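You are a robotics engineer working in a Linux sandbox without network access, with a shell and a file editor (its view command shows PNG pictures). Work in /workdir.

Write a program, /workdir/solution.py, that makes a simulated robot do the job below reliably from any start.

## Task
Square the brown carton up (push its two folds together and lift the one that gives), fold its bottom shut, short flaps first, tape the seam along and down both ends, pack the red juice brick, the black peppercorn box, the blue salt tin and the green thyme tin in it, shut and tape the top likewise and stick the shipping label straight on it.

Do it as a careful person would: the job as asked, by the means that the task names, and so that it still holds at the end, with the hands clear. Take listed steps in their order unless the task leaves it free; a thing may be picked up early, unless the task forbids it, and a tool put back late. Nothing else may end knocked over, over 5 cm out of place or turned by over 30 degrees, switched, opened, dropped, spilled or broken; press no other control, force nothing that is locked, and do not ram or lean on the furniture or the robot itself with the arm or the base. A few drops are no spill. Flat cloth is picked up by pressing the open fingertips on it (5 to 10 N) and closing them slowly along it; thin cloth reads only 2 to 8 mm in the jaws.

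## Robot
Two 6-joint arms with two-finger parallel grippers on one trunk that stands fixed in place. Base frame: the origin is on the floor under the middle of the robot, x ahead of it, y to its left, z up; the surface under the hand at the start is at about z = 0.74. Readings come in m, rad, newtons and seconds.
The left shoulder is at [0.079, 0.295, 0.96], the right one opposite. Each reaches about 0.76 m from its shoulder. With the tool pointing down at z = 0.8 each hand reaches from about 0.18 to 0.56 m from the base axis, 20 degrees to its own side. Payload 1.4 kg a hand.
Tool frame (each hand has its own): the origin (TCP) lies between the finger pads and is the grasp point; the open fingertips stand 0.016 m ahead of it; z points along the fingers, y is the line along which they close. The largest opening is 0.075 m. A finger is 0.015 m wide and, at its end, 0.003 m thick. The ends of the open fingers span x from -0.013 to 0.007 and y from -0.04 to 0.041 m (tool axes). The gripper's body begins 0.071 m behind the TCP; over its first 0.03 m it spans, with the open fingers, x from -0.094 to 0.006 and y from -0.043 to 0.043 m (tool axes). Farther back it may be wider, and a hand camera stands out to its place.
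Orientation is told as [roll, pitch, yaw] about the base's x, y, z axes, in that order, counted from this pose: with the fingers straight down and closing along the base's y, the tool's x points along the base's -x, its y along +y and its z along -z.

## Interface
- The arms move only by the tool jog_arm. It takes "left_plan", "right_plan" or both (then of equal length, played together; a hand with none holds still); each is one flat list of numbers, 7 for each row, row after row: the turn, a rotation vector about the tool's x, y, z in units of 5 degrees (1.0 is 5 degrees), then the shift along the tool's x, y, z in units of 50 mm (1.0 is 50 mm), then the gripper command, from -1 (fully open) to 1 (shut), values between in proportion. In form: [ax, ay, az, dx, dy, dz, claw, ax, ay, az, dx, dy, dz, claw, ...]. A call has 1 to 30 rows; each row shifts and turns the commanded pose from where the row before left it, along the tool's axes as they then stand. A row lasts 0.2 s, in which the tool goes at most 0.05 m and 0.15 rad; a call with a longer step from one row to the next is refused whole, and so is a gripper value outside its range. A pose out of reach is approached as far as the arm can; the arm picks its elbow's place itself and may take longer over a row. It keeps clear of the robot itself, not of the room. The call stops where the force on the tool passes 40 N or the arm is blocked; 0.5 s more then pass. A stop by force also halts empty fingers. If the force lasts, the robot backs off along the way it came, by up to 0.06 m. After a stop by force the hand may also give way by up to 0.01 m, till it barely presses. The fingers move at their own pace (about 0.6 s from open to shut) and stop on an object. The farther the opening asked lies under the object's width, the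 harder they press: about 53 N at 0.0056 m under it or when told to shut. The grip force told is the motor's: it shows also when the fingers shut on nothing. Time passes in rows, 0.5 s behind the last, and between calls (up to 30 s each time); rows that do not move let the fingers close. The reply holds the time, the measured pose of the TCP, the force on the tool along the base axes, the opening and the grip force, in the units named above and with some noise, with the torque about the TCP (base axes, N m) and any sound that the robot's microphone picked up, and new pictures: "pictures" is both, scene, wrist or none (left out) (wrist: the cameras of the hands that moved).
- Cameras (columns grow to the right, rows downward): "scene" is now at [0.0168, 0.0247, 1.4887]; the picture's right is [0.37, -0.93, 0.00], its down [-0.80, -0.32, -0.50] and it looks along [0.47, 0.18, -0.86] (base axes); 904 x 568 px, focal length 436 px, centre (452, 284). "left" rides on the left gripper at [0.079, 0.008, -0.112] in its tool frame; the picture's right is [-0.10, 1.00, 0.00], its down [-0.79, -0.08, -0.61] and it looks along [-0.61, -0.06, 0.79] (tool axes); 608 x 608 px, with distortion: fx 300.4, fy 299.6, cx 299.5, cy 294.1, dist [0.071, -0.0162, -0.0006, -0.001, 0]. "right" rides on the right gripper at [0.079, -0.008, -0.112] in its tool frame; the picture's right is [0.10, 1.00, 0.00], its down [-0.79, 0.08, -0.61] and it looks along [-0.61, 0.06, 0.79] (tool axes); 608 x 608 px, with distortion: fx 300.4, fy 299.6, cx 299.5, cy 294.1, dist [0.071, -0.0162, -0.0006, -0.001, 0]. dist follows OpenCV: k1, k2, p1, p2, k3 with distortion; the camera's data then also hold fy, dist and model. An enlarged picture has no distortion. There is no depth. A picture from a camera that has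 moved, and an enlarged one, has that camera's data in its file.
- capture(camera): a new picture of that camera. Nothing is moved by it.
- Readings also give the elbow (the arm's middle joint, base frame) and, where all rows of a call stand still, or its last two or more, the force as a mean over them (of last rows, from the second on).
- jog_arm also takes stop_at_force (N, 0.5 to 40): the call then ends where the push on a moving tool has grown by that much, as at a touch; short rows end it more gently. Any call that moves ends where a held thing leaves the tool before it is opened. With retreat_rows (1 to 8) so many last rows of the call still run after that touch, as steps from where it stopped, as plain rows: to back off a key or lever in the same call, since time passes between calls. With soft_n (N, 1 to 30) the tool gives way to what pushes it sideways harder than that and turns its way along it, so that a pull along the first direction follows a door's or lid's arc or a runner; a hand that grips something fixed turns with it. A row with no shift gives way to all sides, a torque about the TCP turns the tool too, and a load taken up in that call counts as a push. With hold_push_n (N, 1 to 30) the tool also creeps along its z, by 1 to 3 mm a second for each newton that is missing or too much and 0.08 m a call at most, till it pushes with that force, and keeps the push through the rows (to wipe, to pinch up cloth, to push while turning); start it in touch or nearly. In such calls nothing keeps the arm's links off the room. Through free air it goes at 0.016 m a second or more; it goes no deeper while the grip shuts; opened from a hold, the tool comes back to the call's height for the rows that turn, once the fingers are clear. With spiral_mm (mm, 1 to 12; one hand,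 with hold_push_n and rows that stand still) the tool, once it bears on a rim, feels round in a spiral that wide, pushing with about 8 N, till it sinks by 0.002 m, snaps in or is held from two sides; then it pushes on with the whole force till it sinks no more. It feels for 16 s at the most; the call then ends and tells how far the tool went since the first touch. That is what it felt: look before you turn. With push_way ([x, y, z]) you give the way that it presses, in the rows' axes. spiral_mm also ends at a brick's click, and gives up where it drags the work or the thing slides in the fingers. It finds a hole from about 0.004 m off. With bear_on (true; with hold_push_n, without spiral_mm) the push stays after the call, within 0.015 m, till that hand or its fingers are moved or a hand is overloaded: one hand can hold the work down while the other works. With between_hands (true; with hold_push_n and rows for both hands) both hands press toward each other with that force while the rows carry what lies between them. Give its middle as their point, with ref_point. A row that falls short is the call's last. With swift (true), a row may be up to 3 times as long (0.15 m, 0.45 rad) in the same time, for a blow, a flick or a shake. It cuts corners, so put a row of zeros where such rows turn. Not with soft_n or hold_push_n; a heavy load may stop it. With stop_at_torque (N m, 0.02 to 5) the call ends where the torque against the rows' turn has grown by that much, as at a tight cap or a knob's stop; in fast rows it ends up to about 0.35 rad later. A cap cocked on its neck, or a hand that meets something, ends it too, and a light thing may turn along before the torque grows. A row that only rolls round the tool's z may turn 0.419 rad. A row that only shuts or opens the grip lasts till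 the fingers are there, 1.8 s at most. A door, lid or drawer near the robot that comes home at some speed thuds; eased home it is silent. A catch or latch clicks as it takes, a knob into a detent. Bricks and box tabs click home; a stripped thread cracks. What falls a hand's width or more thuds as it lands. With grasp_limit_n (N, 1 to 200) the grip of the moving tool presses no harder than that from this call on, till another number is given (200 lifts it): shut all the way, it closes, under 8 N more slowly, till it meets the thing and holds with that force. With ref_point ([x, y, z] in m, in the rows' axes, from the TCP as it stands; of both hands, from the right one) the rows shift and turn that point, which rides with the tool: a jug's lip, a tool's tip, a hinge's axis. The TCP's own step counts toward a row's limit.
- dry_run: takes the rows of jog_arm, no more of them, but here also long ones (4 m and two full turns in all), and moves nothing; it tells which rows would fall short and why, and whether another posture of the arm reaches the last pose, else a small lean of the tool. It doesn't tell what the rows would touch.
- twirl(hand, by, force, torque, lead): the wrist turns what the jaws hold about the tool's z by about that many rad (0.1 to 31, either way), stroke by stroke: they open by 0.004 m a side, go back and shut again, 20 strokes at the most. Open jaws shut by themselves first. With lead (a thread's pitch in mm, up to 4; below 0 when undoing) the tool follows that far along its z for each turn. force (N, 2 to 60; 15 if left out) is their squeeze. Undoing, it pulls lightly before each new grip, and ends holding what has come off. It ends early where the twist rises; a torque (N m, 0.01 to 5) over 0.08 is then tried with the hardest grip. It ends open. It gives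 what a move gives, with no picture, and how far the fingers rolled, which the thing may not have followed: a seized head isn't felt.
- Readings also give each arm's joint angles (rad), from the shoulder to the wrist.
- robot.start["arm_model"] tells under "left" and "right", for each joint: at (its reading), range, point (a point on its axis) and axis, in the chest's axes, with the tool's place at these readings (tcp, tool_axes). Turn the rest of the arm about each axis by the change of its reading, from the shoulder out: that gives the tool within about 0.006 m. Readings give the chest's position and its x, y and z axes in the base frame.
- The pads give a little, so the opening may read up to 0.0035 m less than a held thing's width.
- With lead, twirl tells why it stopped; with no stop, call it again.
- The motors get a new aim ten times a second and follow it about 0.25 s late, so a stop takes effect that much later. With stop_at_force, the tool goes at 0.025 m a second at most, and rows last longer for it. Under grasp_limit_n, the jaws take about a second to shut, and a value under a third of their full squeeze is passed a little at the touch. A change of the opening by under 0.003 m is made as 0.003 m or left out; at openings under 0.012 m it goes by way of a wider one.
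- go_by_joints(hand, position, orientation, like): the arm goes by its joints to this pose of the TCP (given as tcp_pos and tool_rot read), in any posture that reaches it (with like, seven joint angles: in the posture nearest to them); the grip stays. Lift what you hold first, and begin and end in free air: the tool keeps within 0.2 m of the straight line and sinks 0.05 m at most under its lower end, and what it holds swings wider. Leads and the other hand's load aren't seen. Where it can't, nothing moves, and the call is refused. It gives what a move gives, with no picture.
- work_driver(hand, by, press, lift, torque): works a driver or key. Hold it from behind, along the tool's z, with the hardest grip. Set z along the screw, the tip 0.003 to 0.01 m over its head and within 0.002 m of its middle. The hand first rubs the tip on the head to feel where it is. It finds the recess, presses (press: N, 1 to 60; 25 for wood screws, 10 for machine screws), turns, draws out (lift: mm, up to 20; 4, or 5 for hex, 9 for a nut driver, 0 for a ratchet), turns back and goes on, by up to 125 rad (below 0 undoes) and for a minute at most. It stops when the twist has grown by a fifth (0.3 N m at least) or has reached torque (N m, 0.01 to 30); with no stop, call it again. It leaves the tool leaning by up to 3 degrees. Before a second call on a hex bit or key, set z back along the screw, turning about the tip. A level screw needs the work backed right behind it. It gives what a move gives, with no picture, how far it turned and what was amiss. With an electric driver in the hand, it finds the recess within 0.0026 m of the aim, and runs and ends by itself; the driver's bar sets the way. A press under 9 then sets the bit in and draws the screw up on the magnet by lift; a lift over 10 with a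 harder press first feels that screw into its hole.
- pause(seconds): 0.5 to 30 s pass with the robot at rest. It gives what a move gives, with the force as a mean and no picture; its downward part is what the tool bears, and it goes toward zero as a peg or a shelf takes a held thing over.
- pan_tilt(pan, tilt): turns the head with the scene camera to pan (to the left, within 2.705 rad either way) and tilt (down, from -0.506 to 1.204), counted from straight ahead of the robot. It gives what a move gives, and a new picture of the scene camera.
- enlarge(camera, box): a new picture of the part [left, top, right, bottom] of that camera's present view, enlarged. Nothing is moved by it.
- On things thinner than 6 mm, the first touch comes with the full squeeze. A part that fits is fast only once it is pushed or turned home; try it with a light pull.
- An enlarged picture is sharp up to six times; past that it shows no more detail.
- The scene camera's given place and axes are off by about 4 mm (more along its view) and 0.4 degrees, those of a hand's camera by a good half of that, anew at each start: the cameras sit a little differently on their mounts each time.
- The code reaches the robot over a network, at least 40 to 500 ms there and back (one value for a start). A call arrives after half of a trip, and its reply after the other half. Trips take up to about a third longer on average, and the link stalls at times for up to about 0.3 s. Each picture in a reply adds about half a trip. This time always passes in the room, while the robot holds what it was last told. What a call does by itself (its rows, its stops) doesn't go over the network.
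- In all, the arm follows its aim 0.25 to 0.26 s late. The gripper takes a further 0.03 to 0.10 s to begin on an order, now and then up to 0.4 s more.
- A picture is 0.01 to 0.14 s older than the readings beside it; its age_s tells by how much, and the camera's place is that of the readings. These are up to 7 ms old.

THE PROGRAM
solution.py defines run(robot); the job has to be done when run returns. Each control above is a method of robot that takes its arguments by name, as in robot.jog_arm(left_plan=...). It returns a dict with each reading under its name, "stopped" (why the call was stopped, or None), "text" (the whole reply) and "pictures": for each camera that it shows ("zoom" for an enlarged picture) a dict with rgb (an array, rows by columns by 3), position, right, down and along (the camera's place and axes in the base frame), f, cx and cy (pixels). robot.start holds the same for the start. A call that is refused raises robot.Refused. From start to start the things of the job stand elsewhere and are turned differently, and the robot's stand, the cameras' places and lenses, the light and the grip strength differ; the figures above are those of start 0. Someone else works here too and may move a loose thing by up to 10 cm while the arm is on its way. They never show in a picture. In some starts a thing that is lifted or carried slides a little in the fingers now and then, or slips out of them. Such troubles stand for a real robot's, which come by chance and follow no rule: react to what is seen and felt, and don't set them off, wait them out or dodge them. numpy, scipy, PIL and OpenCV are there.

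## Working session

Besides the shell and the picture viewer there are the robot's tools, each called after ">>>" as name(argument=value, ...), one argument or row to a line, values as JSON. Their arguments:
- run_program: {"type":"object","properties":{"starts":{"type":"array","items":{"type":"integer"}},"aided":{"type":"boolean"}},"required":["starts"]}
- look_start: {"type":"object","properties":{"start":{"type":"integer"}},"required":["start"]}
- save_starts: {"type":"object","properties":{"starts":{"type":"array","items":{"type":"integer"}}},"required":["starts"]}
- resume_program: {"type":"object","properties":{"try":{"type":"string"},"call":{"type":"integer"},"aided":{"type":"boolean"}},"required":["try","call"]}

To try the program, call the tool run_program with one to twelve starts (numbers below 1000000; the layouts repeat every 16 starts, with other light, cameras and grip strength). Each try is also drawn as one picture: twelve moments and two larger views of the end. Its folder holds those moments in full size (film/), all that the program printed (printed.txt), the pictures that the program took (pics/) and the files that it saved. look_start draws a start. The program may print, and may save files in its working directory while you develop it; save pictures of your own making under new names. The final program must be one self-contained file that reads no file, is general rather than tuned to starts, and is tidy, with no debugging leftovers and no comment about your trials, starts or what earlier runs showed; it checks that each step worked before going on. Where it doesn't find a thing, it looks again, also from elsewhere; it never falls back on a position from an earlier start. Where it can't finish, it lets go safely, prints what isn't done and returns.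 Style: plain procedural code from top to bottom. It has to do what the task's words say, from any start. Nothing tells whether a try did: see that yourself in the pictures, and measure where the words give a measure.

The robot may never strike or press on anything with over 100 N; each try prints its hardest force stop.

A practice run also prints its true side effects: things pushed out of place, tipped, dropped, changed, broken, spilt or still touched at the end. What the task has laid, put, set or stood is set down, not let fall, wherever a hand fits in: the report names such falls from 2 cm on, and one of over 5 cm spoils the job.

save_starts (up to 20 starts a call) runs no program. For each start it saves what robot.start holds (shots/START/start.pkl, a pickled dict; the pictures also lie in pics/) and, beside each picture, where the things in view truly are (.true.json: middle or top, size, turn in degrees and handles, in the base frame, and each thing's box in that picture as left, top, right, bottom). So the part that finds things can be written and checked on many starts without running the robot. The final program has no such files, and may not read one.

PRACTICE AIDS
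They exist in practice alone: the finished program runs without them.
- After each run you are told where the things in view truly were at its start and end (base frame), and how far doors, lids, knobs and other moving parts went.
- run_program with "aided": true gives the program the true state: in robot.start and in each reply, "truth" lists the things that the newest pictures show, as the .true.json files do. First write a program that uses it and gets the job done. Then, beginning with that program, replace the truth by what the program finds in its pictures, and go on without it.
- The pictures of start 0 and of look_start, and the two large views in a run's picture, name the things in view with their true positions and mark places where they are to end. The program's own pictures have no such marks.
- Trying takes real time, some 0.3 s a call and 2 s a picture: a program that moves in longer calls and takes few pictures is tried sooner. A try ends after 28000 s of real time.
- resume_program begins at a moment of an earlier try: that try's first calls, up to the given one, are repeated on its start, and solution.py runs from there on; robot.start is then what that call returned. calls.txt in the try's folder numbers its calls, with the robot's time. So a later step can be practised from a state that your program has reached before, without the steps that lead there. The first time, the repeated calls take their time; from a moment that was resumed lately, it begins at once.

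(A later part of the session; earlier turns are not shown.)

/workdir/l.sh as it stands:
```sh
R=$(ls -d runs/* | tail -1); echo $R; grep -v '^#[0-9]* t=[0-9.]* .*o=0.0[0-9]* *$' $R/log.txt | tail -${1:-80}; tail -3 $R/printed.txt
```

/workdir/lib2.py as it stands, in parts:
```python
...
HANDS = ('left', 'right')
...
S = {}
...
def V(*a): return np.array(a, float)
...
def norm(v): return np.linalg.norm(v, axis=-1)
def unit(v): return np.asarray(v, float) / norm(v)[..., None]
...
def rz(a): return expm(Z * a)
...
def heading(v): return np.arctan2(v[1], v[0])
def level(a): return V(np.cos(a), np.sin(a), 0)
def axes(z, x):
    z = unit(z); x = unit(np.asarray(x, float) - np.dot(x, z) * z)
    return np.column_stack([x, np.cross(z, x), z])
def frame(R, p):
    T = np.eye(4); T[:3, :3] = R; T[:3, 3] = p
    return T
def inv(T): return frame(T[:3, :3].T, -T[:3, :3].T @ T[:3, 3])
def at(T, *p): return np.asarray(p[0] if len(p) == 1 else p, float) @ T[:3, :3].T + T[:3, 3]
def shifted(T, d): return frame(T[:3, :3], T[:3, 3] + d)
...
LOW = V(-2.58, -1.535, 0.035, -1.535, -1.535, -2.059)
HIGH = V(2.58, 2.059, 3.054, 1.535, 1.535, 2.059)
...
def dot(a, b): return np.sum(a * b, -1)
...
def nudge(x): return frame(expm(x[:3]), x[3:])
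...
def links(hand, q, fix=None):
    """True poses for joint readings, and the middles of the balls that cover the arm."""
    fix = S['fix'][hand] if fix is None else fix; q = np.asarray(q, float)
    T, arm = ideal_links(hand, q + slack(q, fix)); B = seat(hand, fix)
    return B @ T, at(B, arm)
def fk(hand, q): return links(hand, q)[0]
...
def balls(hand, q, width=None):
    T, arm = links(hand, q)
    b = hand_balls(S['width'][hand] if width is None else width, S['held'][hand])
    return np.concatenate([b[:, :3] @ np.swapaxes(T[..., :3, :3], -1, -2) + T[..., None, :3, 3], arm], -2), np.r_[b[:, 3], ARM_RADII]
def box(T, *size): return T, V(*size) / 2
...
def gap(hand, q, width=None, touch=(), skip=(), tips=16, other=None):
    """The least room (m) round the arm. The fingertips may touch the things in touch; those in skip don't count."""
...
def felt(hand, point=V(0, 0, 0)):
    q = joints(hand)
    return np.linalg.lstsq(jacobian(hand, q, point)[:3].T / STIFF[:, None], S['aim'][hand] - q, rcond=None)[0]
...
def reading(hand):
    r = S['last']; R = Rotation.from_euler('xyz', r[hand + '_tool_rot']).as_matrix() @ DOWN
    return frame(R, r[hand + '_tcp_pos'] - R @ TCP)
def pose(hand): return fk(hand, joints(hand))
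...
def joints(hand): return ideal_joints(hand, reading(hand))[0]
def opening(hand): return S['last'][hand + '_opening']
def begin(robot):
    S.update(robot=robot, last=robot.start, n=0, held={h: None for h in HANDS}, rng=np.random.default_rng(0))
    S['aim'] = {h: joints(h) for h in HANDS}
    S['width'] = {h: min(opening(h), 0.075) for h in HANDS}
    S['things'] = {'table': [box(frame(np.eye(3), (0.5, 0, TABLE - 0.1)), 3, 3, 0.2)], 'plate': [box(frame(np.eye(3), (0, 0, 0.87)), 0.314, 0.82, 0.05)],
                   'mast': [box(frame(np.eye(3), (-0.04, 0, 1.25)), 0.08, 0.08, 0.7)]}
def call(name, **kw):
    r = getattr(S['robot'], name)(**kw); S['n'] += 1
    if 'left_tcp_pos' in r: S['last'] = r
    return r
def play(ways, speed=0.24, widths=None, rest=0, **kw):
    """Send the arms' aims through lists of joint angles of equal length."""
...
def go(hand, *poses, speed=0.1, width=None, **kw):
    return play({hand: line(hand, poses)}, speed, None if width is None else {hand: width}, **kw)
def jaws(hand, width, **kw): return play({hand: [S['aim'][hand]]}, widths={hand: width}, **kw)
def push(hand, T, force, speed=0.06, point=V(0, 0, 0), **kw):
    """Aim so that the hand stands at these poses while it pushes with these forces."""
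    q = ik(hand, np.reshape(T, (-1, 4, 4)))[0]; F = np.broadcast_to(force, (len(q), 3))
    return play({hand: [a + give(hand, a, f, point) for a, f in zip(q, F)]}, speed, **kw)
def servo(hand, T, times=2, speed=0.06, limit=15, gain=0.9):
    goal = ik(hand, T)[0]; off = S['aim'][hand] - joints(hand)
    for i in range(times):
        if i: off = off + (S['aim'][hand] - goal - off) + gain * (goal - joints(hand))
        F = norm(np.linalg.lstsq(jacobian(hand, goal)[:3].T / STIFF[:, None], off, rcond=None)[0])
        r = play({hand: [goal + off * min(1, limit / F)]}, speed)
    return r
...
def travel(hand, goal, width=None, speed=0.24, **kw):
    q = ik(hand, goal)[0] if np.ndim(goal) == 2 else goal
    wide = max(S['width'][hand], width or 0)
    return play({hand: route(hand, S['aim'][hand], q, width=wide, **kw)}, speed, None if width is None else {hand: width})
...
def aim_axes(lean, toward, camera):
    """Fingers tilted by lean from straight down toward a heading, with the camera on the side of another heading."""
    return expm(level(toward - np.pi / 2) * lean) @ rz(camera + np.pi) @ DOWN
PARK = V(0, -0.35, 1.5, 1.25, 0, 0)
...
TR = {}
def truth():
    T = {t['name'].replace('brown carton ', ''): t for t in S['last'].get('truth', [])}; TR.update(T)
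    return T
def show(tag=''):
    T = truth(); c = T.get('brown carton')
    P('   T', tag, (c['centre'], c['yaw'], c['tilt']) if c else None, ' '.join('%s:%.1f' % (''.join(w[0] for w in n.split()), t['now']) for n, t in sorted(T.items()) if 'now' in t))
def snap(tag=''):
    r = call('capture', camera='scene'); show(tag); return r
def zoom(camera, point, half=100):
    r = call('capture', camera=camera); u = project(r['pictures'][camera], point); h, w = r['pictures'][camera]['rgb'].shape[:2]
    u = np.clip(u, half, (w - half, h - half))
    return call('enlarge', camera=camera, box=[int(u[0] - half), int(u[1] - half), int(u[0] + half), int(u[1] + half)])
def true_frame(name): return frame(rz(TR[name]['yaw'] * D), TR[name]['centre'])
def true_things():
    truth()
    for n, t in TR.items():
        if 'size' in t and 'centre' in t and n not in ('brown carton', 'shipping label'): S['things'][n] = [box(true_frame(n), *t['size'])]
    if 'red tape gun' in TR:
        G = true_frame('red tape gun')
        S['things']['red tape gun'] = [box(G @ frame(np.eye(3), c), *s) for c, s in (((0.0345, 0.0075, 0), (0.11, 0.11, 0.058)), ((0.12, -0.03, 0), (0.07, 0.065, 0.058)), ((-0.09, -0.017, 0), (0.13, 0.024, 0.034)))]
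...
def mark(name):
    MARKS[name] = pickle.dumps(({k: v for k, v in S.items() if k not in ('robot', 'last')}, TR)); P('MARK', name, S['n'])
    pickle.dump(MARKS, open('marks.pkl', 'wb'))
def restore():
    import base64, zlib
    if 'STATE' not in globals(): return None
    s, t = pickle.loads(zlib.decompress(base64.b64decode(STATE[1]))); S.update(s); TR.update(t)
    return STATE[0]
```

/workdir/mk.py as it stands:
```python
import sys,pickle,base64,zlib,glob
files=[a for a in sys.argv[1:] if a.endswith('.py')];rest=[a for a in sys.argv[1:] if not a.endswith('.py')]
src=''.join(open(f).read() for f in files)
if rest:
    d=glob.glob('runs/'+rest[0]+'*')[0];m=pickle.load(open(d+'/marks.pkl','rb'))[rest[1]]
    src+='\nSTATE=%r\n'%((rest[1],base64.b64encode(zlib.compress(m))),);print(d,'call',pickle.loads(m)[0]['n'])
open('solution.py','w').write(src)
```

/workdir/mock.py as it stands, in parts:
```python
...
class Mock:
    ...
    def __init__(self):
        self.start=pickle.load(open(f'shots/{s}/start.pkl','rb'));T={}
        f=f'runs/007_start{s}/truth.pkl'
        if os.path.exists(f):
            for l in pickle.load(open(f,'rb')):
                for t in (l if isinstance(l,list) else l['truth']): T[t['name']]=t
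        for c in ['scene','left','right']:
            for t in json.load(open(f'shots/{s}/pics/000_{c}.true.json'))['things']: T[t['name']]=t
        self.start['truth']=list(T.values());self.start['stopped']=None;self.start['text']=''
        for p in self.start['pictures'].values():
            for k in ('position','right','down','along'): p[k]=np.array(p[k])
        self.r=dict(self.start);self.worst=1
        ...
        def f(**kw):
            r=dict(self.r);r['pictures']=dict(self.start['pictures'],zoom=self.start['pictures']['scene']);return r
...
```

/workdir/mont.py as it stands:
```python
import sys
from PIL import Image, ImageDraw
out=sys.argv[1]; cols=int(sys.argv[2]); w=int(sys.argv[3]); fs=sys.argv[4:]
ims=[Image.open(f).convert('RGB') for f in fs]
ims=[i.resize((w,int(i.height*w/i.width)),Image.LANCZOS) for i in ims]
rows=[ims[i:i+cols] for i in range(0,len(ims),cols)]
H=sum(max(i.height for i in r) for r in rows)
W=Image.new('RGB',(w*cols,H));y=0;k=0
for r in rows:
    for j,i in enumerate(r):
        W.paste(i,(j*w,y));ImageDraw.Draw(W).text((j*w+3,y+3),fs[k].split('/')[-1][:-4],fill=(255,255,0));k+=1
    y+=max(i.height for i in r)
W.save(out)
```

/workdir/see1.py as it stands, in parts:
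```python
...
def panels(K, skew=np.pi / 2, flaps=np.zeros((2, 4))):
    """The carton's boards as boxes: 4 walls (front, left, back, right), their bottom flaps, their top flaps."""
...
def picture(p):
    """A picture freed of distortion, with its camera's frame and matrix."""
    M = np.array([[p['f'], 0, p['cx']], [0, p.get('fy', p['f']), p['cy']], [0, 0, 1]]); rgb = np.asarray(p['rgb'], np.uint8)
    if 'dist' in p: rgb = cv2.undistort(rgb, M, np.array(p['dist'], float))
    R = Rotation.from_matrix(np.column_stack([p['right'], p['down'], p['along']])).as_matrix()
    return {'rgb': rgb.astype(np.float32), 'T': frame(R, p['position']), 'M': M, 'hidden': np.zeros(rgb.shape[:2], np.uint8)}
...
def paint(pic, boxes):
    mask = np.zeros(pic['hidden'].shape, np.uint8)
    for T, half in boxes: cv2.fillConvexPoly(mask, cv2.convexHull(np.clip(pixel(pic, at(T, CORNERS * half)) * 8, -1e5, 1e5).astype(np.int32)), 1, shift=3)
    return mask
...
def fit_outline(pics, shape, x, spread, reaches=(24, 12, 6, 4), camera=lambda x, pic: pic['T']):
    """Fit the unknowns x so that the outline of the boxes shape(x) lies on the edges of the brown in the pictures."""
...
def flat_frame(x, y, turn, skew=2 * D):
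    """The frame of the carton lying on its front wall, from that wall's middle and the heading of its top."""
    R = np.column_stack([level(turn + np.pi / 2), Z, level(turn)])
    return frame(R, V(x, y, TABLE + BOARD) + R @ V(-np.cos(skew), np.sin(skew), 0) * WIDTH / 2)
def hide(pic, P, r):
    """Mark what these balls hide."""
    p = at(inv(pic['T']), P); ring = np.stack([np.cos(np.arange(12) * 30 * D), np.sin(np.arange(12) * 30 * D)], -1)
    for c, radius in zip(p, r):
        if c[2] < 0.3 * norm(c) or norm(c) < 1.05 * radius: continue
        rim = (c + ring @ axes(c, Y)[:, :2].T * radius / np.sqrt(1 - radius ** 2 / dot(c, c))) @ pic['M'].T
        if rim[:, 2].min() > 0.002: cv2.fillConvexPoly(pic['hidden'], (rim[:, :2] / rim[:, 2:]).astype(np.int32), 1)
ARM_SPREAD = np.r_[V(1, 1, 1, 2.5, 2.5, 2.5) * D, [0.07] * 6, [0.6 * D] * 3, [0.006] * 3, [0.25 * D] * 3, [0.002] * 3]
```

View /workdir/v/a.png

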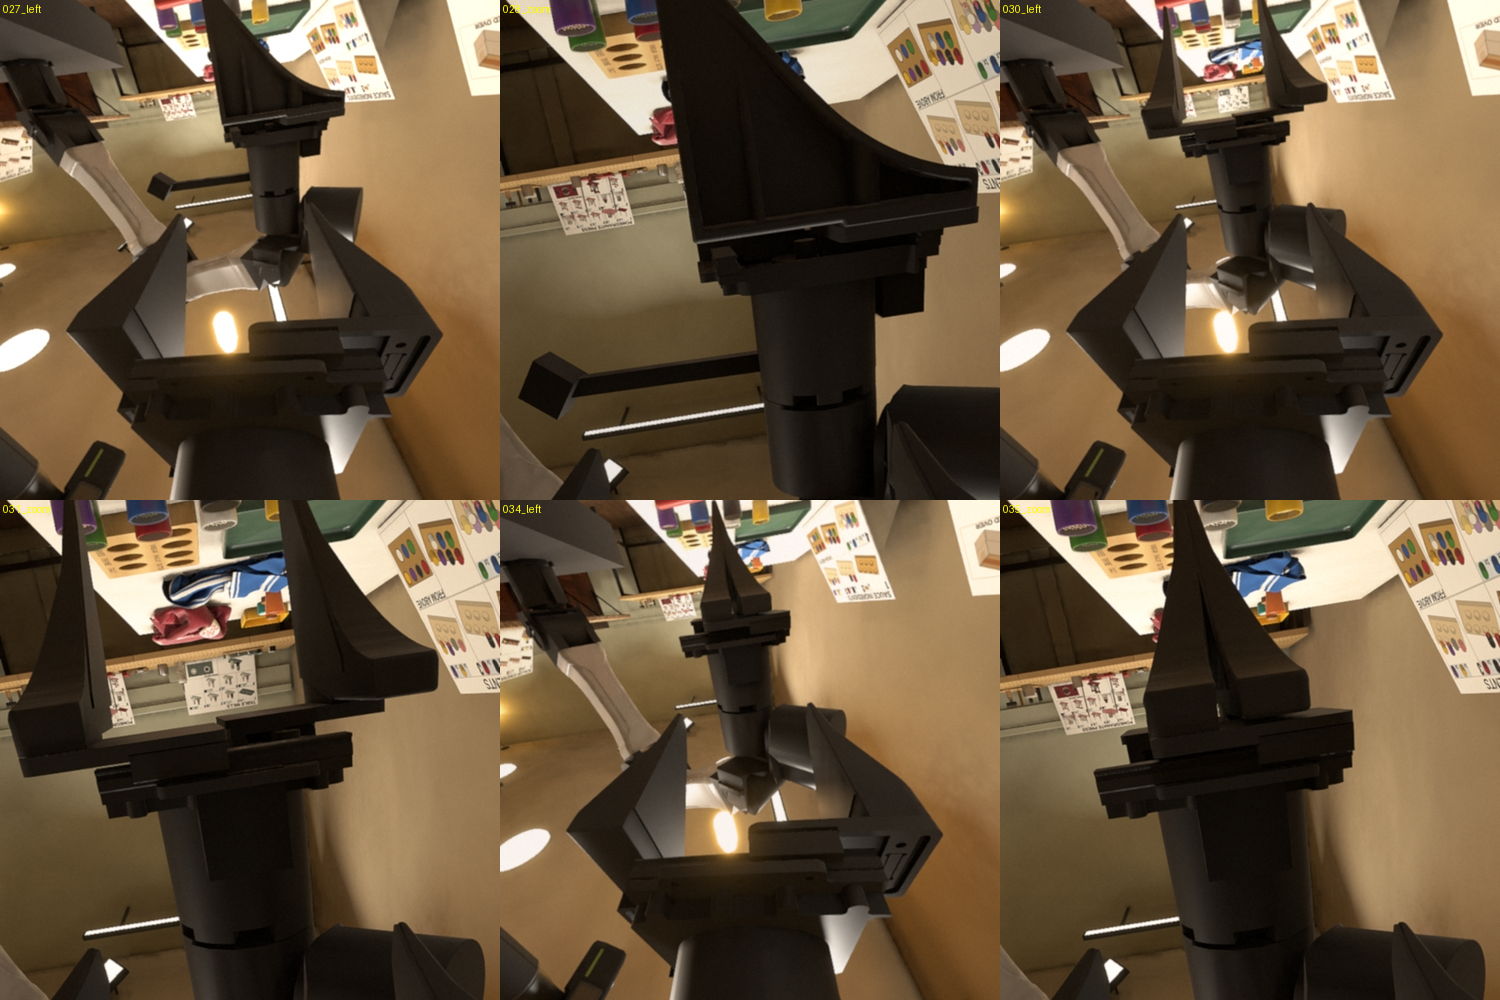

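```bash
cd /workdir; cat >> see1.py <<'E'
def camera_frame(p): return frame(Rotation.from_matrix(np.column_stack([p['right'], p['down'], p['along']])).as_matrix(), p['position'])
def view(camera, p):
    """A picture with its camera's corrected place, and what the robot itself hides in it."""
    pic = picture(p); pic['told'] = pic['T']
    if camera == 'scene': pic['T'] = pic['T'] @ nudge(S['head'])
    else:
        pic['q'], pic['mount'] = joints(camera), inv(reading(camera)) @ pic['T']
        pic['T'] = pose(camera) @ pic['mount'] @ nudge(S['fix'][camera][18:])
        pic['hidden'][max(0, int(p['cy'] + 0.42 * p['f'])):] = 1
    for hand in HANDS:
        P, r = balls(hand, joints(hand), opening(hand)); n = 24 if hand == camera else None
        hide(pic, P[:n], r[:n] + (0.003 if hand == camera else 0.008))
    for T, half in S['things']['plate']: pic['hidden'] |= paint(pic, [(shifted(T, 0.05 * T[:3, 0] * 2), half * V(0.38, 1, 1))]) if camera == 'scene' else 0
    pic['hidden'][:5] = pic['hidden'][-5:] = pic['hidden'][:, :5] = pic['hidden'][:, -5:] = 1
    return pic
def look(camera): return view(camera, call('capture', camera=camera)['pictures'][camera])
def calibrate(hand, boxes, middle, count=14):
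    """Learn where the arm truly stands, from pictures of the flat carton that its camera takes in many postures."""
    mount = S['mount'][hand]
    Q = S['rng'].uniform(LOW + V(0.9, 0.9, 0.6, 0.1, 0.15, 0.1), HIGH - V(0.9, 0.6, 0.3, 0.1, 0.15, 0.1), (200000, 6))
    T = fk(hand, Q) @ mount; v = middle - T[:, :3, 3]; d = norm(v); v = unit(v)
    Q = Q[(d > 0.27) & (d < 0.42) & (dot(v, T[:, :3, 2]) > np.cos(22 * D)) & (v[:, 2] < -0.6) & (dot(v, T[:, :3, 1]) < 0.1)]
    Q = Q[gap(hand, Q) > 0.06]; stops, pics = [Q[0]], []
    while len(stops) < count: stops.append(Q[np.min([norm((Q - q) * V(2, 2, 2, 1, 1, 0.7)) for q in stops], 0).argmax()])
    while stops:
        travel(hand, stops.pop(np.argmin([norm(q - S['aim'][hand]) for q in stops])), 0.075, room=0.05); pics.append(look(hand))
    camera = lambda x, pic: links(hand, pic['q'], x)[0] @ mount @ nudge(x[18:])
    S['fix'][hand], share = fit_outline(pics, lambda x: boxes, np.zeros(24), ARM_SPREAD, (40, 24, 12, 6, 4), camera)[:2]
    P('calibrated', hand, share, np.round(S['fix'][hand][:6] / D, 1), np.round(S['fix'][hand][12:18], 3))
def park(hand): travel(hand, PARK + V(0.3 if hand == 'left' else -0.3, 0, 0, 0, 0, 0))
GUN_BALLS = np.array([(0.0345 + 0.027 * np.cos(a), 0.0075 + 0.027 * np.sin(a), 0, 0.035) for a in np.arange(6) * 60 * D] + [(0.1415, -0.0505, z, 0.013) for z in (-0.018, 0, 0.018)]
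                     + [(0.128, -0.028, z, 0.007) for z in (-0.02, 0, 0.02)] + [(0.1, -0.025, -0.022, 0.012)] + [(x, -0.017, 0, 0.018) for x in (-0.14, -0.11, -0.08, -0.05)])
ROLLER = V(0.1415, -0.0505, 0)
def carry(hand, T, b): S['held'][hand] = None if b is None else np.column_stack([at(T, b[:, :3]), b[:, 3]])
def prepare(robot):
    begin(robot); truth(); st = restore()
    if st: return st
    S['head'] = np.zeros(6); S['mount'] = {h: inv(reading(h)) @ camera_frame(robot.start['pictures'][h]) for h in HANDS}
    for h in HANDS: park(h)
    call('pan_tilt', pan=0, tilt=1.0); true_things()
    c = TR['brown carton']; K = flat_frame(*c['centre'][:2], (c['yaw'] + 90) * D); f = TR['label feeder']['centre']
    S['things']['walls'] = [box(frame(np.eye(3), (0.5, f[1] + 0.235 + 0.15, 1)), 3, 0.3, 2), box(frame(np.eye(3), (f[0] + 0.126 + 0.15, f[1] - 0.3, 0.87)), 0.3, 0.36, 0.28)]
    for h in HANDS: calibrate(h, panels(K, 2 * D), K[:3, 3]); park(h)
    mark('calibrated')
    return 'calibrated'
E
cat > x5.py <<'E'
def grip_frame(flip,g,xg=-0.05):
    z=V(np.sin(g),0,-np.cos(g));return frame(axes(z,X if flip else -X),V(xg,-0.017,0)+z*0.018)
def gun_at(r,psi,beta):
    t=level(psi);x=-np.sin(beta)*t-np.cos(beta)*Z;y=-np.cos(beta)*t+np.sin(beta)*Z;R=np.column_stack([x,y,np.cross(x,y)])
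    return frame(R,r-R@ROLLER)
def gun(tag):
    truth();g=TR['red tape gun'];G=pose('right')@inv(S['grip']);P('   gun',tag,g['centre'],g['yaw'],g['tilt'],'| model',G[:3,3],round(heading(G[:3,0])/D,1),round(np.arccos(G[2,2])/D,1),'roller',at(G,ROLLER),'F',np.round(felt('right',at(inv(S['grip']),ROLLER)),1))
def take(G,grip):
    T=G@grip;S['grip']=grip;S['things'].pop('red tape gun',0)
    travel('right',shifted(T,0.07*Z),0.06);go('right',T);servo('right',T);jaws('right',0);carry('right',inv(grip),GUN_BALLS);gun('taken')
    go('right',shifted(T,0.08*Z));gun('lifted')
def put(G):
    T=G@S['grip'];travel('right',shifted(T,0.08*Z),speed=0.15);go('right',shifted(T,0.01*Z));servo('right',shifted(T,0.002*Z));gun('down');jaws('right',0.06);carry('right',None,None);gun('let go');go('right',shifted(pose('right'),0.08*Z))
def run(robot):
    st=prepare(robot)
    if st=='calibrated':
        G0=true_frame('red tape gun')
        take(G0,grip_frame(0,0));put(frame(rz(88*D),G0[:3,3]+V(-0.12,-0.04,0)));park('right');snap()
        G=true_frame('red tape gun');take(G,grip_frame(1,15*D));snap();mark('gun')
    c=TR['brown carton']['centre'];psi=170*D;b=20
    r0=V(c[0]+0.08,c[1]-0.1,0.751+0.012);H=lambda r,b:gun_at(r,psi,b*D)@S['grip'];pt=at(inv(S['grip']),ROLLER);t=level(psi)
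    travel('right',H(r0+0.06*Z,b),speed=0.15);servo('right',H(r0+0.03*Z,b));gun('above');zoom('scene',r0+0.08*Z,110)
    travel('left',frame(aim_axes(50*D,-90*D,0),V(c[0]+0.02,c[1]+0.12,0.81)),0.075);look('left')
    go('right',H(r0-0.005*Z,b),speed=0.04);gun('touch');push('right',H(r0,b),-6*Z,point=pt);gun('press');look('left')
    for s in (0.02,0.05,0.08,0.11,0.14):
        push('right',H(r0+s*t,b),-6*Z+2*t,point=pt);gun(s);show()
    look('left');zoom('scene',r0+0.1*t,110);mark('laid')
    for b in (10,0,-10,-20,-30):
        push('right',H(r0+0.14*t+0.004*Z*(b<-15),b),-4*Z+4*t,point=pt);gun(b);look('left')
    go('right',H(r0+0.2*t+0.05*Z,-20),speed=0.05);gun('off');look('left');zoom('scene',r0+0.1*t,110);show()
E
python mk.py lib2.py see1.py x5.py; time python mock.py 6 | tail -3; grep -v '^#' log.txt | cut -c1-150 | head -30
```

```text
Traceback (most recent call last):
  File "/workdir/mock.py", line 32, in <module>
    G['run'](Mock())
    ~~~~~~~~^^^^^^^^
  File "<string>", line 443, in run
  File "<string>", line 424, in prepare
KeyError: 'label feeder'

real	0m0.542s
user	0m0.603s
sys	0m0.082s
```

```bash
cd /workdir; python - <<'E'
s=open('see1.py').read()
s=s.replace("f = TR['label feeder']['centre']","F = true_frame('shipping label'); f = at(F, 0, 0.026, -0.038)\n    S['things']['label feeder'] = [box(frame(F[:3, :3], f), 0.12, 0.118, 0.075)]")
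open('see1.py','w').write(s)
s=open('mock.py').read()
s=s.replace("G['run'](Mock())","G['fit_outline']=lambda pics,shape,x,*a,**k:(x,1,None,None)\nG['run'](Mock())")
open('mock.py','w').write(s)
E
python mk.py lib2.py see1.py x5.py; time python mock.py 6 | tail -3; grep -v '^#' log.txt | cut -c1-150 | head -30
```

```text
calibrated left 1 [0. 0. 0. 0. 0. 0.] [0. 0. 0. 0. 0. 0.]
calibrated right 1 [0. 0. 0. 0. 0. 0.] [0. 0. 0. 0. 0. 0.]
MARK calibrated 61Traceback (most recent call last):
  File "/workdir/mock.py", line 33, in <module>
    G['run'](Mock())
    ~~~~~~~~^^^^^^^^
  File "<string>", line 446, in run
  File "<string>", line 267, in true_frame
KeyError: 'red tape gun'

real	0m1.844s
user	0m1.612s
sys	0m0.344s
```

```bash
cd /workdir; python - <<'E'
s=open('lib2.py').read()
s=s.replace("    if 'left_tcp_pos' in r: S['last'] = r\n","    if 'left_tcp_pos' in r: S['last'] = r\n    truth()\n")
open('lib2.py','w').write(s)
s=open('see1.py').read()
s=s.replace("    mark('calibrated')","    true_things(); mark('calibrated')")
open('see1.py','w').write(s)
s=open('mock.py').read()
s=s.replace("        self.start['truth']=","        l=T['shipping label'];a=np.radians(l['yaw']+90);T.setdefault('red tape gun',dict(name='red tape gun',centre=list(G['rz'](a)@[-0.096,-0.581,-0.046]+l['centre']),yaw=l['yaw']+100,tilt=0,size=[.3,.12,.058]))\n        self.start['truth']=")
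open('mock.py','w').write(s)
s=open('x5.py').read()
s=s.replace("G=true_frame('red tape gun');take","G=true_frame('red tape gun') if abs(TR['red tape gun']['yaw']-88)<30 else frame(rz(88*D),G0[:3,3]+V(-0.12,-0.04,0));take")
open('x5.py','w').write(s)
E
python mk.py lib2.py see1.py x5.py; time python mock.py 6 | tail -3; grep -v '^#' log.txt | cut -c1-190 | head -30
```

```text
calibrated left 1 [0. 0. 0. 0. 0. 0.] [0. 0. 0. 0. 0. 0.]
calibrated right 1 [0. 0. 0. 0. 0. 0.] [0. 0. 0. 0. 0. 0.]
MARK calibrated 61
   gun taken [np.float64(0.554), np.float64(-0.28099999999999997), np.float64(0.7689999999999999)] 10.0 0 | model [ 0.554 -0.281  0.769] 10.0 0.0 roller [ 0.7021 -0.3062  0.769 ] F [ 0.  0. 
   gun lifted [np.float64(0.554), np.float64(-0.28099999999999997), np.float64(0.7689999999999999)] 10.0 0 | model [ 0.554 -0.281  0.849] 10.0 0.0 roller [ 0.7021 -0.3062  0.849 ] F [ 0.  0.
   gun down [np.float64(0.554), np.float64(-0.28099999999999997), np.float64(0.7689999999999999)] 10.0 0 | model [ 0.434 -0.321  0.771] 88.0 0.0 roller [ 0.4894 -0.1813  0.771 ] F [ 0.  0. -
   gun let go [np.float64(0.554), np.float64(-0.28099999999999997), np.float64(0.7689999999999999)] 10.0 0 | model [ 0.434 -0.321  0.771] 88.0 0.0 roller [ 0.4894 -0.1813  0.771 ] F [ 0.  0.
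   T  ([0.505, 0.1, 0.742], -90.0, 0) bbf:0.0 btf:0.0 bw:178.0 fbf:0.0 ftf:0.0 lbf:0.0 ltf:0.0 lw:2.0 rbf:-0.0
   gun taken [np.float64(0.554), np.float64(-0.28099999999999997), np.float64(0.7689999999999999)] 10.0 0 | model [ 0.434 -0.321  0.769] 88.0 0.0 roller [ 0.4894 -0.1813  0.769 ] F [ 0.  0. 
   gun lifted [np.float64(0.554), np.float64(-0.28099999999999997), np.float64(0.7689999999999999)] 10.0 0 | model [ 0.434 -0.321  0.849] 88.0 0.0 roller [ 0.4894 -0.1813  0.849 ] F [ 0.  0.
   T  ([0.505, 0.1, 0.742], -90.0, 0) bbf:0.0 btf:0.0 bw:178.0 fbf:0.0 ftf:0.0 lbf:0.0 ltf:0.0 lw:2.0 rbf:-0.0
MARK gun 82
   gun above [np.float64(0.554), np.float64(-0.28099999999999997), np.float64(0.7689999999999999)] 10.0 0 | model [0.5841 0.0002 0.9432] -10.0 90.0 roller [ 0.585 -0.     0.793] F [ 0.  0. -
   gun touch [np.float64(0.554), np.float64(-0.28099999999999997), np.float64(0.7689999999999999)] 10.0 0 | model [0.5841 0.0002 0.9082] -10.0 90.0 roller [ 0.585 -0.     0.758] F [ 0.  0. -
   gun press [np.float64(0.554), np.float64(-0.28099999999999997), np.float64(0.7689999999999999)] 10.0 0 | model [ 0.5548 -0.0138  0.8531] -43.9 83.9 roller [ 0.5255 -0.0242  0.7061] F [ 0.
   gun 0.02 [np.float64(0.554), np.float64(-0.28099999999999997), np.float64(0.7689999999999999)] 10.0 0 | model [ 0.5111 -0.0063  0.8418] -73.5 82.9 roller [ 0.4667 -0.0173  0.6986] F [ 0. 
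   T  ([0.505, 0.1, 0.742], -90.0, 0) bbf:0.0 btf:0.0 bw:178.0 fbf:0.0 ftf:0.0 lbf:0.0 ltf:0.0 lw:2.0 rbf:-0.0
   gun 0.05 [np.float64(0.554), np.float64(-0.28099999999999997), np.float64(0.7689999999999999)] 10.0 0 | model [ 0.4817 -0.0028  0.8431] -72.6 82.5 roller [ 0.4379 -0.015   0.6999] F [ 0. 
   T  ([0.505, 0.1, 0.742], -90.0, 0) bbf:0.0 btf:0.0 bw:178.0 fbf:0.0 ftf:0.0 lbf:0.0 ltf:0.0 lw:2.0 rbf:-0.0
   gun 0.08 [np.float64(0.554), np.float64(-0.28099999999999997), np.float64(0.7689999999999999)] 10.0 0 | model [0.4524 0.0006 0.8442] -71.6 82.1 roller [ 0.4094 -0.0129  0.7009] F [ 0.  0.
   T  ([0.505, 0.1, 0.742], -90.0, 0) bbf:0.0 btf:0.0 bw:178.0 fbf:0.0 ftf:0.0 lbf:0.0 ltf:0.0 lw:2.0 rbf:-0.0
   gun 0.11 [np.float64(0.554), np.float64(-0.28099999999999997), np.float64(0.7689999999999999)] 10.0 0 | model [0.4235 0.0038 0.8452] -70.4 81.7 roller [ 0.3813 -0.0111  0.7017] F [ 0.  0.
   T  ([0.505, 0.1, 0.742], -90.0, 0) bbf:0.0 btf:0.0 bw:178.0 fbf:0.0 ftf:0.0 lbf:0.0 ltf:0.0 lw:2.0 rbf:-0.0
   gun 0.14 [np.float64(0.554), np.float64(-0.28099999999999997), np.float64(0.7689999999999999)] 10.0 0 | model [0.3948 0.0069 0.8459] -69.0 81.2 roller [ 0.3538 -0.0096  0.7024] F [ 0.  0.
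   T  ([0.505, 0.1, 0.742], -90.0, 0) bbf:0.0 btf:0.0 bw:178.0 fbf:0.0 ftf:0.0 lbf:0.0 ltf:0.0 lw:2.0 rbf:-0.0
MARK laid 100
   gun 10 [np.float64(0.554), np.float64(-0.28099999999999997), np.float64(0.7689999999999999)] 10.0 0 | model [0.4099 0.0139 0.8578] -143.6 83.6 roller [0.3416 0.0066 0.7241] F [ 0.  0. -0.
   gun 0 [np.float64(0.554), np.float64(-0.28099999999999997), np.float64(0.7689999999999999)] 10.0 0 | model [0.4389 0.0124 0.86  ] -168.1 84.6 roller [0.3517 0.0112 0.7377] F [0. 0. 0.]
   gun -10 [np.float64(0.554), np.float64(-0.28099999999999997), np.float64(0.7689999999999999)] 10.0 0 | model [0.4691 0.0109 0.857 ] -177.1 85.5 roller [0.3661 0.0154 0.7477] F [0. 0. 0.]
   gun -20 [np.float64(0.554), np.float64(-0.28099999999999997), np.float64(0.7689999999999999)] 10.0 0 | model [0.4991 0.0095 0.8522] 178.3 86.4 roller [0.3829 0.019  0.7574] F [0. 0. 0.]
real	0m1.976s
user	0m1.870s
sys	0m0.359s
```

```bash
cd /workdir; python - <<'E'
s=open('x5.py').read()
i=s.index('def gun(tag)');j=s.index('def take')
s=s[:i]+'''def gun(tag):
    g=truth().get('red tape gun');G=pose('right')@inv(S['grip']);E=inv(G)
    P('   gun',tag,'off',(np.round(at(E,g['centre'])*1e3),g['yaw'],g['tilt']) if g else None,'| model',round(heading(G[:3,0])/D),round(np.arccos(G[2,2])/D),'beta',round(np.arcsin(G[2,1])/D),'roller',np.round(at(G,ROLLER),3),'F',np.round(felt('right',at(inv(S['grip']),ROLLER)),1),'o',opening('right'))
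'''+s[j:]
open('x5.py','w').write(s)
E
python mk.py lib2.py see1.py x5.py; python mock.py 6 | tail -1
```

```text
(no output)
```

>>> run_program(
  starts=[6],
  aided=true,
)

```text
start 6: the program ran to its end; ended at 167 s after 114 calls; force stops 0; side effects: kc gun is still touched; picture: runs/019_start6/film.png
truly, at the start (base frame, m): brown carton middle [0.505, 0.1, 0.742], turned -90.0 degrees; red juice brick middle [0.398, 0.269, 0.758], turned 2.0 degrees; brown carton inside top [0.458, 0.1, 0.818], turned -90.0 degrees; black peppercorn box middle [0.41, 0.37, 0.755], turned 0.0 degrees; blue salt tin middle [0.594, 0.443, 0.76], turned -133.0 degrees; green thyme tin middle [0.488, 0.39, 0.759], turned -179.0 degrees; shipping label middle [0.65, 0.3, 0.815], turned -90.0 degrees; brown carton back bottom flap middle [0.414, -0.05, 0.751], turned to 0.0 degrees (shut 90.0, open 0.0); brown carton front bottom flap middle [0.414, 0.1, 0.742], turned to 0.0 degrees (shut 90.0, open 0.0); brown carton left bottom flap middle [0.418, 0.13, 0.748], turned to 0.0 degrees (shut 90.0, open 0.0); brown carton right bottom flap middle [0.418, -0.08, 0.744], turned to -0.0 degrees (shut 90.0, open 0.0); brown carton back wall middle [0.505, -0.05, 0.751], turned to 178.0 degrees (shut 90.0, open 0.0); brown carton left wall middle [0.505, 0.13, 0.748], turned to 2.0 degrees (shut 90.0, open 0.0); brown carton back top flap middle [0.596, -0.05, 0.751], turned to 0.0 degrees (shut 90.0, open 0.0); brown carton left top flap middle [0.592, 0.13, 0.748], turned to 0.0 degrees (shut 90.0, open 0.0); brown carton front top flap middle [0.596, 0.1, 0.742], turned to 0.0 degrees (shut 90.0, open 0.0)
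truly, at the end (base frame, m): brown carton middle [0.537, 0.103, 0.742], turned -90.0 degrees; red juice brick middle [0.398, 0.269, 0.758], turned 2.0 degrees; brown carton inside top [0.49, 0.103, 0.818], turned -90.0 degrees; black peppercorn box middle [0.41, 0.37, 0.755], turned 0.0 degrees; green thyme tin middle [0.488, 0.39, 0.759], turned -179.0 degrees; shipping label middle [0.65, 0.3, 0.815], turned -90.0 degrees; red tape gun middle [0.477, 0.005, 0.896], turned 176.0 degrees; brown carton left wall middle [0.537, 0.133, 0.748], turned to 2.0 degrees (shut 90.0, open 0.0); brown carton left bottom flap middle [0.449, 0.134, 0.748], turned to -0.3 degrees (shut 90.0, open 0.0); brown carton front bottom flap middle [0.445, 0.104, 0.742], turned to 0.7 degrees (shut 90.0, open 0.0); brown carton left top flap middle [0.624, 0.133, 0.748], turned to 0.0 degrees (shut 90.0, open 0.0); brown carton front top flap middle [0.628, 0.103, 0.742], turned to 0.1 degrees (shut 90.0, open 0.0); brown carton back bottom flap middle [0.445, -0.046, 0.751], turned to 0.5 degrees (shut 90.0, open 0.0); label feeder middle [0.676, 0.3, 0.777], turned -90.0 degrees; brown carton back wall middle [0.536, -0.047, 0.751], turned to 178.0 degrees (shut 90.0, open 0.0); brown carton back top flap middle [0.627, -0.047, 0.751], turned to 0.4 degrees (shut 90.0, open 0.0)
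truly, parts that move: brown carton back bottom flap turns from 90 (shut) to 0 (open) degrees: 0 at the start, -0.4 to 0.7 on the way, 0.5 at the end; brown carton front bottom flap turns from 90 (shut) to 0 (open) degrees: 0 at the start, 0 to 0.7 on the way, 0.7 at the end; brown carton left bottom flap turns from 90 (shut) to 0 (open) degrees: 0 at the start, -0.3 to 0 on the way, -0.3 at the end; brown carton right bottom flap turns from 90 (shut) to 0 (open) degrees: -0 at the start, -0 to -0 on the way, 0 at the end; brown carton back wall turns from 90 (shut) to 0 (open) degrees: 178 at the start, 178 to 178 on the way, 178 at the end; brown carton left wall turns from 90 (shut) to 0 (open) degrees: 2 at the start, 2 to 2 on the way, 2 at the end; brown carton back top flap turns from 90 (shut) to 0 (open) degrees: 0 at the start, 0 to 0.5 on the way, 0.4 at the end; brown carton left top flap turns from 90 (shut) to 0 (open) degrees: 0 at the start, 0 to 0 on the way, 0 at the end
```

```bash
cd /workdir; sh l.sh 60 | cut -c1-220
```

```text
runs/019_start6
calibrated left 0.8984341938214134 [-0.1  0.5 -0.1 -3.   0.4  1.9] [-0.004 -0.013 -0.001 -0.011  0.     0.001]
calibrated right 0.823221300742034 [ 0.7  1.2 -0.3  1.1 -2.4  1.1] [-0.006 -0.023  0.004  0.006  0.002 -0.002]
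MARK calibrated 61
   gun taken off (array([ 7., -2., -1.]), 9.0, 0) | model 11 1 beta 1 roller [ 0.699 -0.303  0.768] F [ 6.9 -0.5 -7.5] o 0.0218
   gun lifted off (array([ 8., -1., -5.]), 9.0, 3) | model 10 4 beta 0 roller [ 0.691 -0.308  0.814] F [-4.   0.3  7. ] o 0.0218
   gun down off (array([10.,  2., -2.]), 88.0, 1) | model 88 0 beta 0 roller [ 0.49  -0.182  0.772] F [-0.4  0.3  1.5] o 0.0218
   gun let go off (array([ 8.,  4., -3.]), 87.0, 0) | model 88 1 beta 0 roller [ 0.491 -0.181  0.774] F [-0.4 -0.1  0.9] o 0.0599
   T  None 
   gun taken off (array([0., 2., 1.]), 86.0, 0) | model 87 0 beta 0 roller [ 0.491 -0.173  0.768] F [ 0.2  1.1 -0.4] o 0.0218
   gun lifted off (array([-1.,  1., -0.]), 86.0, 3) | model 87 3 beta 2 roller [ 0.486 -0.179  0.82 ] F [-1.1 -2.8  3.8] o 0.0218
   T  None bbf:0.0 rbf:-0.0
MARK gun 82
   gun above off (array([ 2., -0.,  7.]), -10.0, 90) | model -10 90 beta 20 roller [0.585 0.001 0.797] F [1.2 2.  2.1] o 0.0218
   gun touch off (array([-1.,  1.,  5.]), -10.0, 90) | model -10 90 beta 20 roller [ 0.582 -0.     0.764] F [ 1.4  1.7 -2.1] o 0.0218
   gun press off (array([-3.,  3.,  5.]), -10.0, 90) | model -11 90 beta 19 roller [ 0.58  -0.     0.761] F [ 0.3  0.4 -6.3] o 0.0218
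   gun 0.02 off (array([-4.,  5.,  5.]), -8.0, 91) | model -9 90 beta 19 roller [0.558 0.005 0.76 ] F [-1.7 -0.3 -5.7] o 0.0218
   T  ([0.505, 0.1, 0.743], -90.0, 1) btf:0.5 bw:178.0 fbf:-0.0 ftf:0.1 lbf:0.0 ltf:0.0 lw:2.0
   gun 0.05 off (array([-3.,  4.,  5.]), -7.0, 91) | model -8 90 beta 18 roller [0.525 0.015 0.761] F [-1.6 -0.9 -5.4] o 0.0218
   T  ([0.505, 0.1, 0.742], -90.0, 0) bbf:0.4 bw:178.0 fbf:-0.0 ftf:0.1 lbf:0.0 ltf:0.0 lw:2.0
   gun 0.08 off (array([-3.,  5.,  5.]), -6.0, 91) | model -8 90 beta 19 roller [0.498 0.02  0.76 ] F [-2.1 -1.6 -4.6] o 0.0218
   T  ([0.505, 0.1, 0.742], -90.0, 0) bbf:0.4 bw:178.0 fbf:0.0 ftf:0.1 lbf:0.0 ltf:0.0 lw:2.0
   gun 0.11 off (array([-4.,  4.,  5.]), -7.0, 91) | model -8 90 beta 18 roller [0.466 0.024 0.76 ] F [-1.7 -1.4 -4.9] o 0.0218
   T  ([0.505, 0.1, 0.742], -90.0, 0) bbf:0.4 bw:178.0 fbf:0.0 ftf:0.1 lbf:0.0 ltf:0.0 lw:2.0
   gun 0.14 off (array([-4.,  5.,  4.]), -7.0, 91) | model -8 90 beta 18 roller [0.435 0.029 0.76 ] F [-1.6 -1.4 -4.9] o 0.0218
   T  ([0.505, 0.1, 0.742], -90.0, 0) bbf:0.5 bw:178.0 fbf:0.0 ftf:0.1 lbf:0.0 ltf:0.0 lw:2.0
MARK laid 100
   gun 10 off (array([-5.,  1.,  2.]), 3.0, 90) | model -19 90 beta 1 roller [0.387 0.033 0.759] F [-1.  -0.2 -6.4] o 0.0218
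   gun 0 off (array([-2., -2.,  3.]), -173.0, 86) | model -172 86 beta -17 roller [0.339 0.017 0.749] F [ 0.5 -0.4 -2.2] o 0.0218
   gun -10 off (array([-0., -2.,  3.]), -177.0, 84) | model -176 84 beta -27 roller [0.344 0.014 0.75 ] F [ 1.2 -0.7  0.5] o 0.0218
   gun -20 off (array([-0., -1.,  2.]), 180.0, 85) | model 180 85 beta -33 roller [0.37  0.018 0.753] F [ 1.1 -1.9  1.9] o 0.0218
   gun -30 off (array([ 1., -2.,  3.]), 177.0, 87) | model 177 87 beta -40 roller [0.386 0.022 0.765] F [1.1 0.8 0.3] o 0.0218
   gun off off (array([1., 1., 6.]), 176.0, 86) | model 177 86 beta -24 roller [0.374 0.025 0.788] F [ 1.7 -1.1  4.8] o 0.0218
   T  ([0.537, 0.103, 0.742], -90.0, 0) bbf:0.5 bw:178.0 fbf:0.7 ftf:0.1 lbf:-0.3 ltf:0.0 lw:2.0
```

```bash
cd /workdir; ls runs/019_start6/pics/*.png | tail -14; python mont.py v/a.png 4 450 $(ls runs/019_start6/pics/*left.png | tail -9) $(ls runs/019_start6/pics/*zoom.png | tail -3)
```

```text
runs/019_start6/pics/105_zoom.png
runs/019_start6/pics/107_left.png
runs/019_start6/pics/111_left.png
runs/019_start6/pics/118_left.png
runs/019_start6/pics/119_scene.png
runs/019_start6/pics/120_zoom.png
runs/019_start6/pics/122_left.png
runs/019_start6/pics/124_left.png
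runs/019_start6/pics/126_left.png
runs/019_start6/pics/128_left.png
runs/019_start6/pics/131_left.png
runs/019_start6/pics/133_left.png
runs/019_start6/pics/134_scene.png
runs/019_start6/pics/135_zoom.png
```

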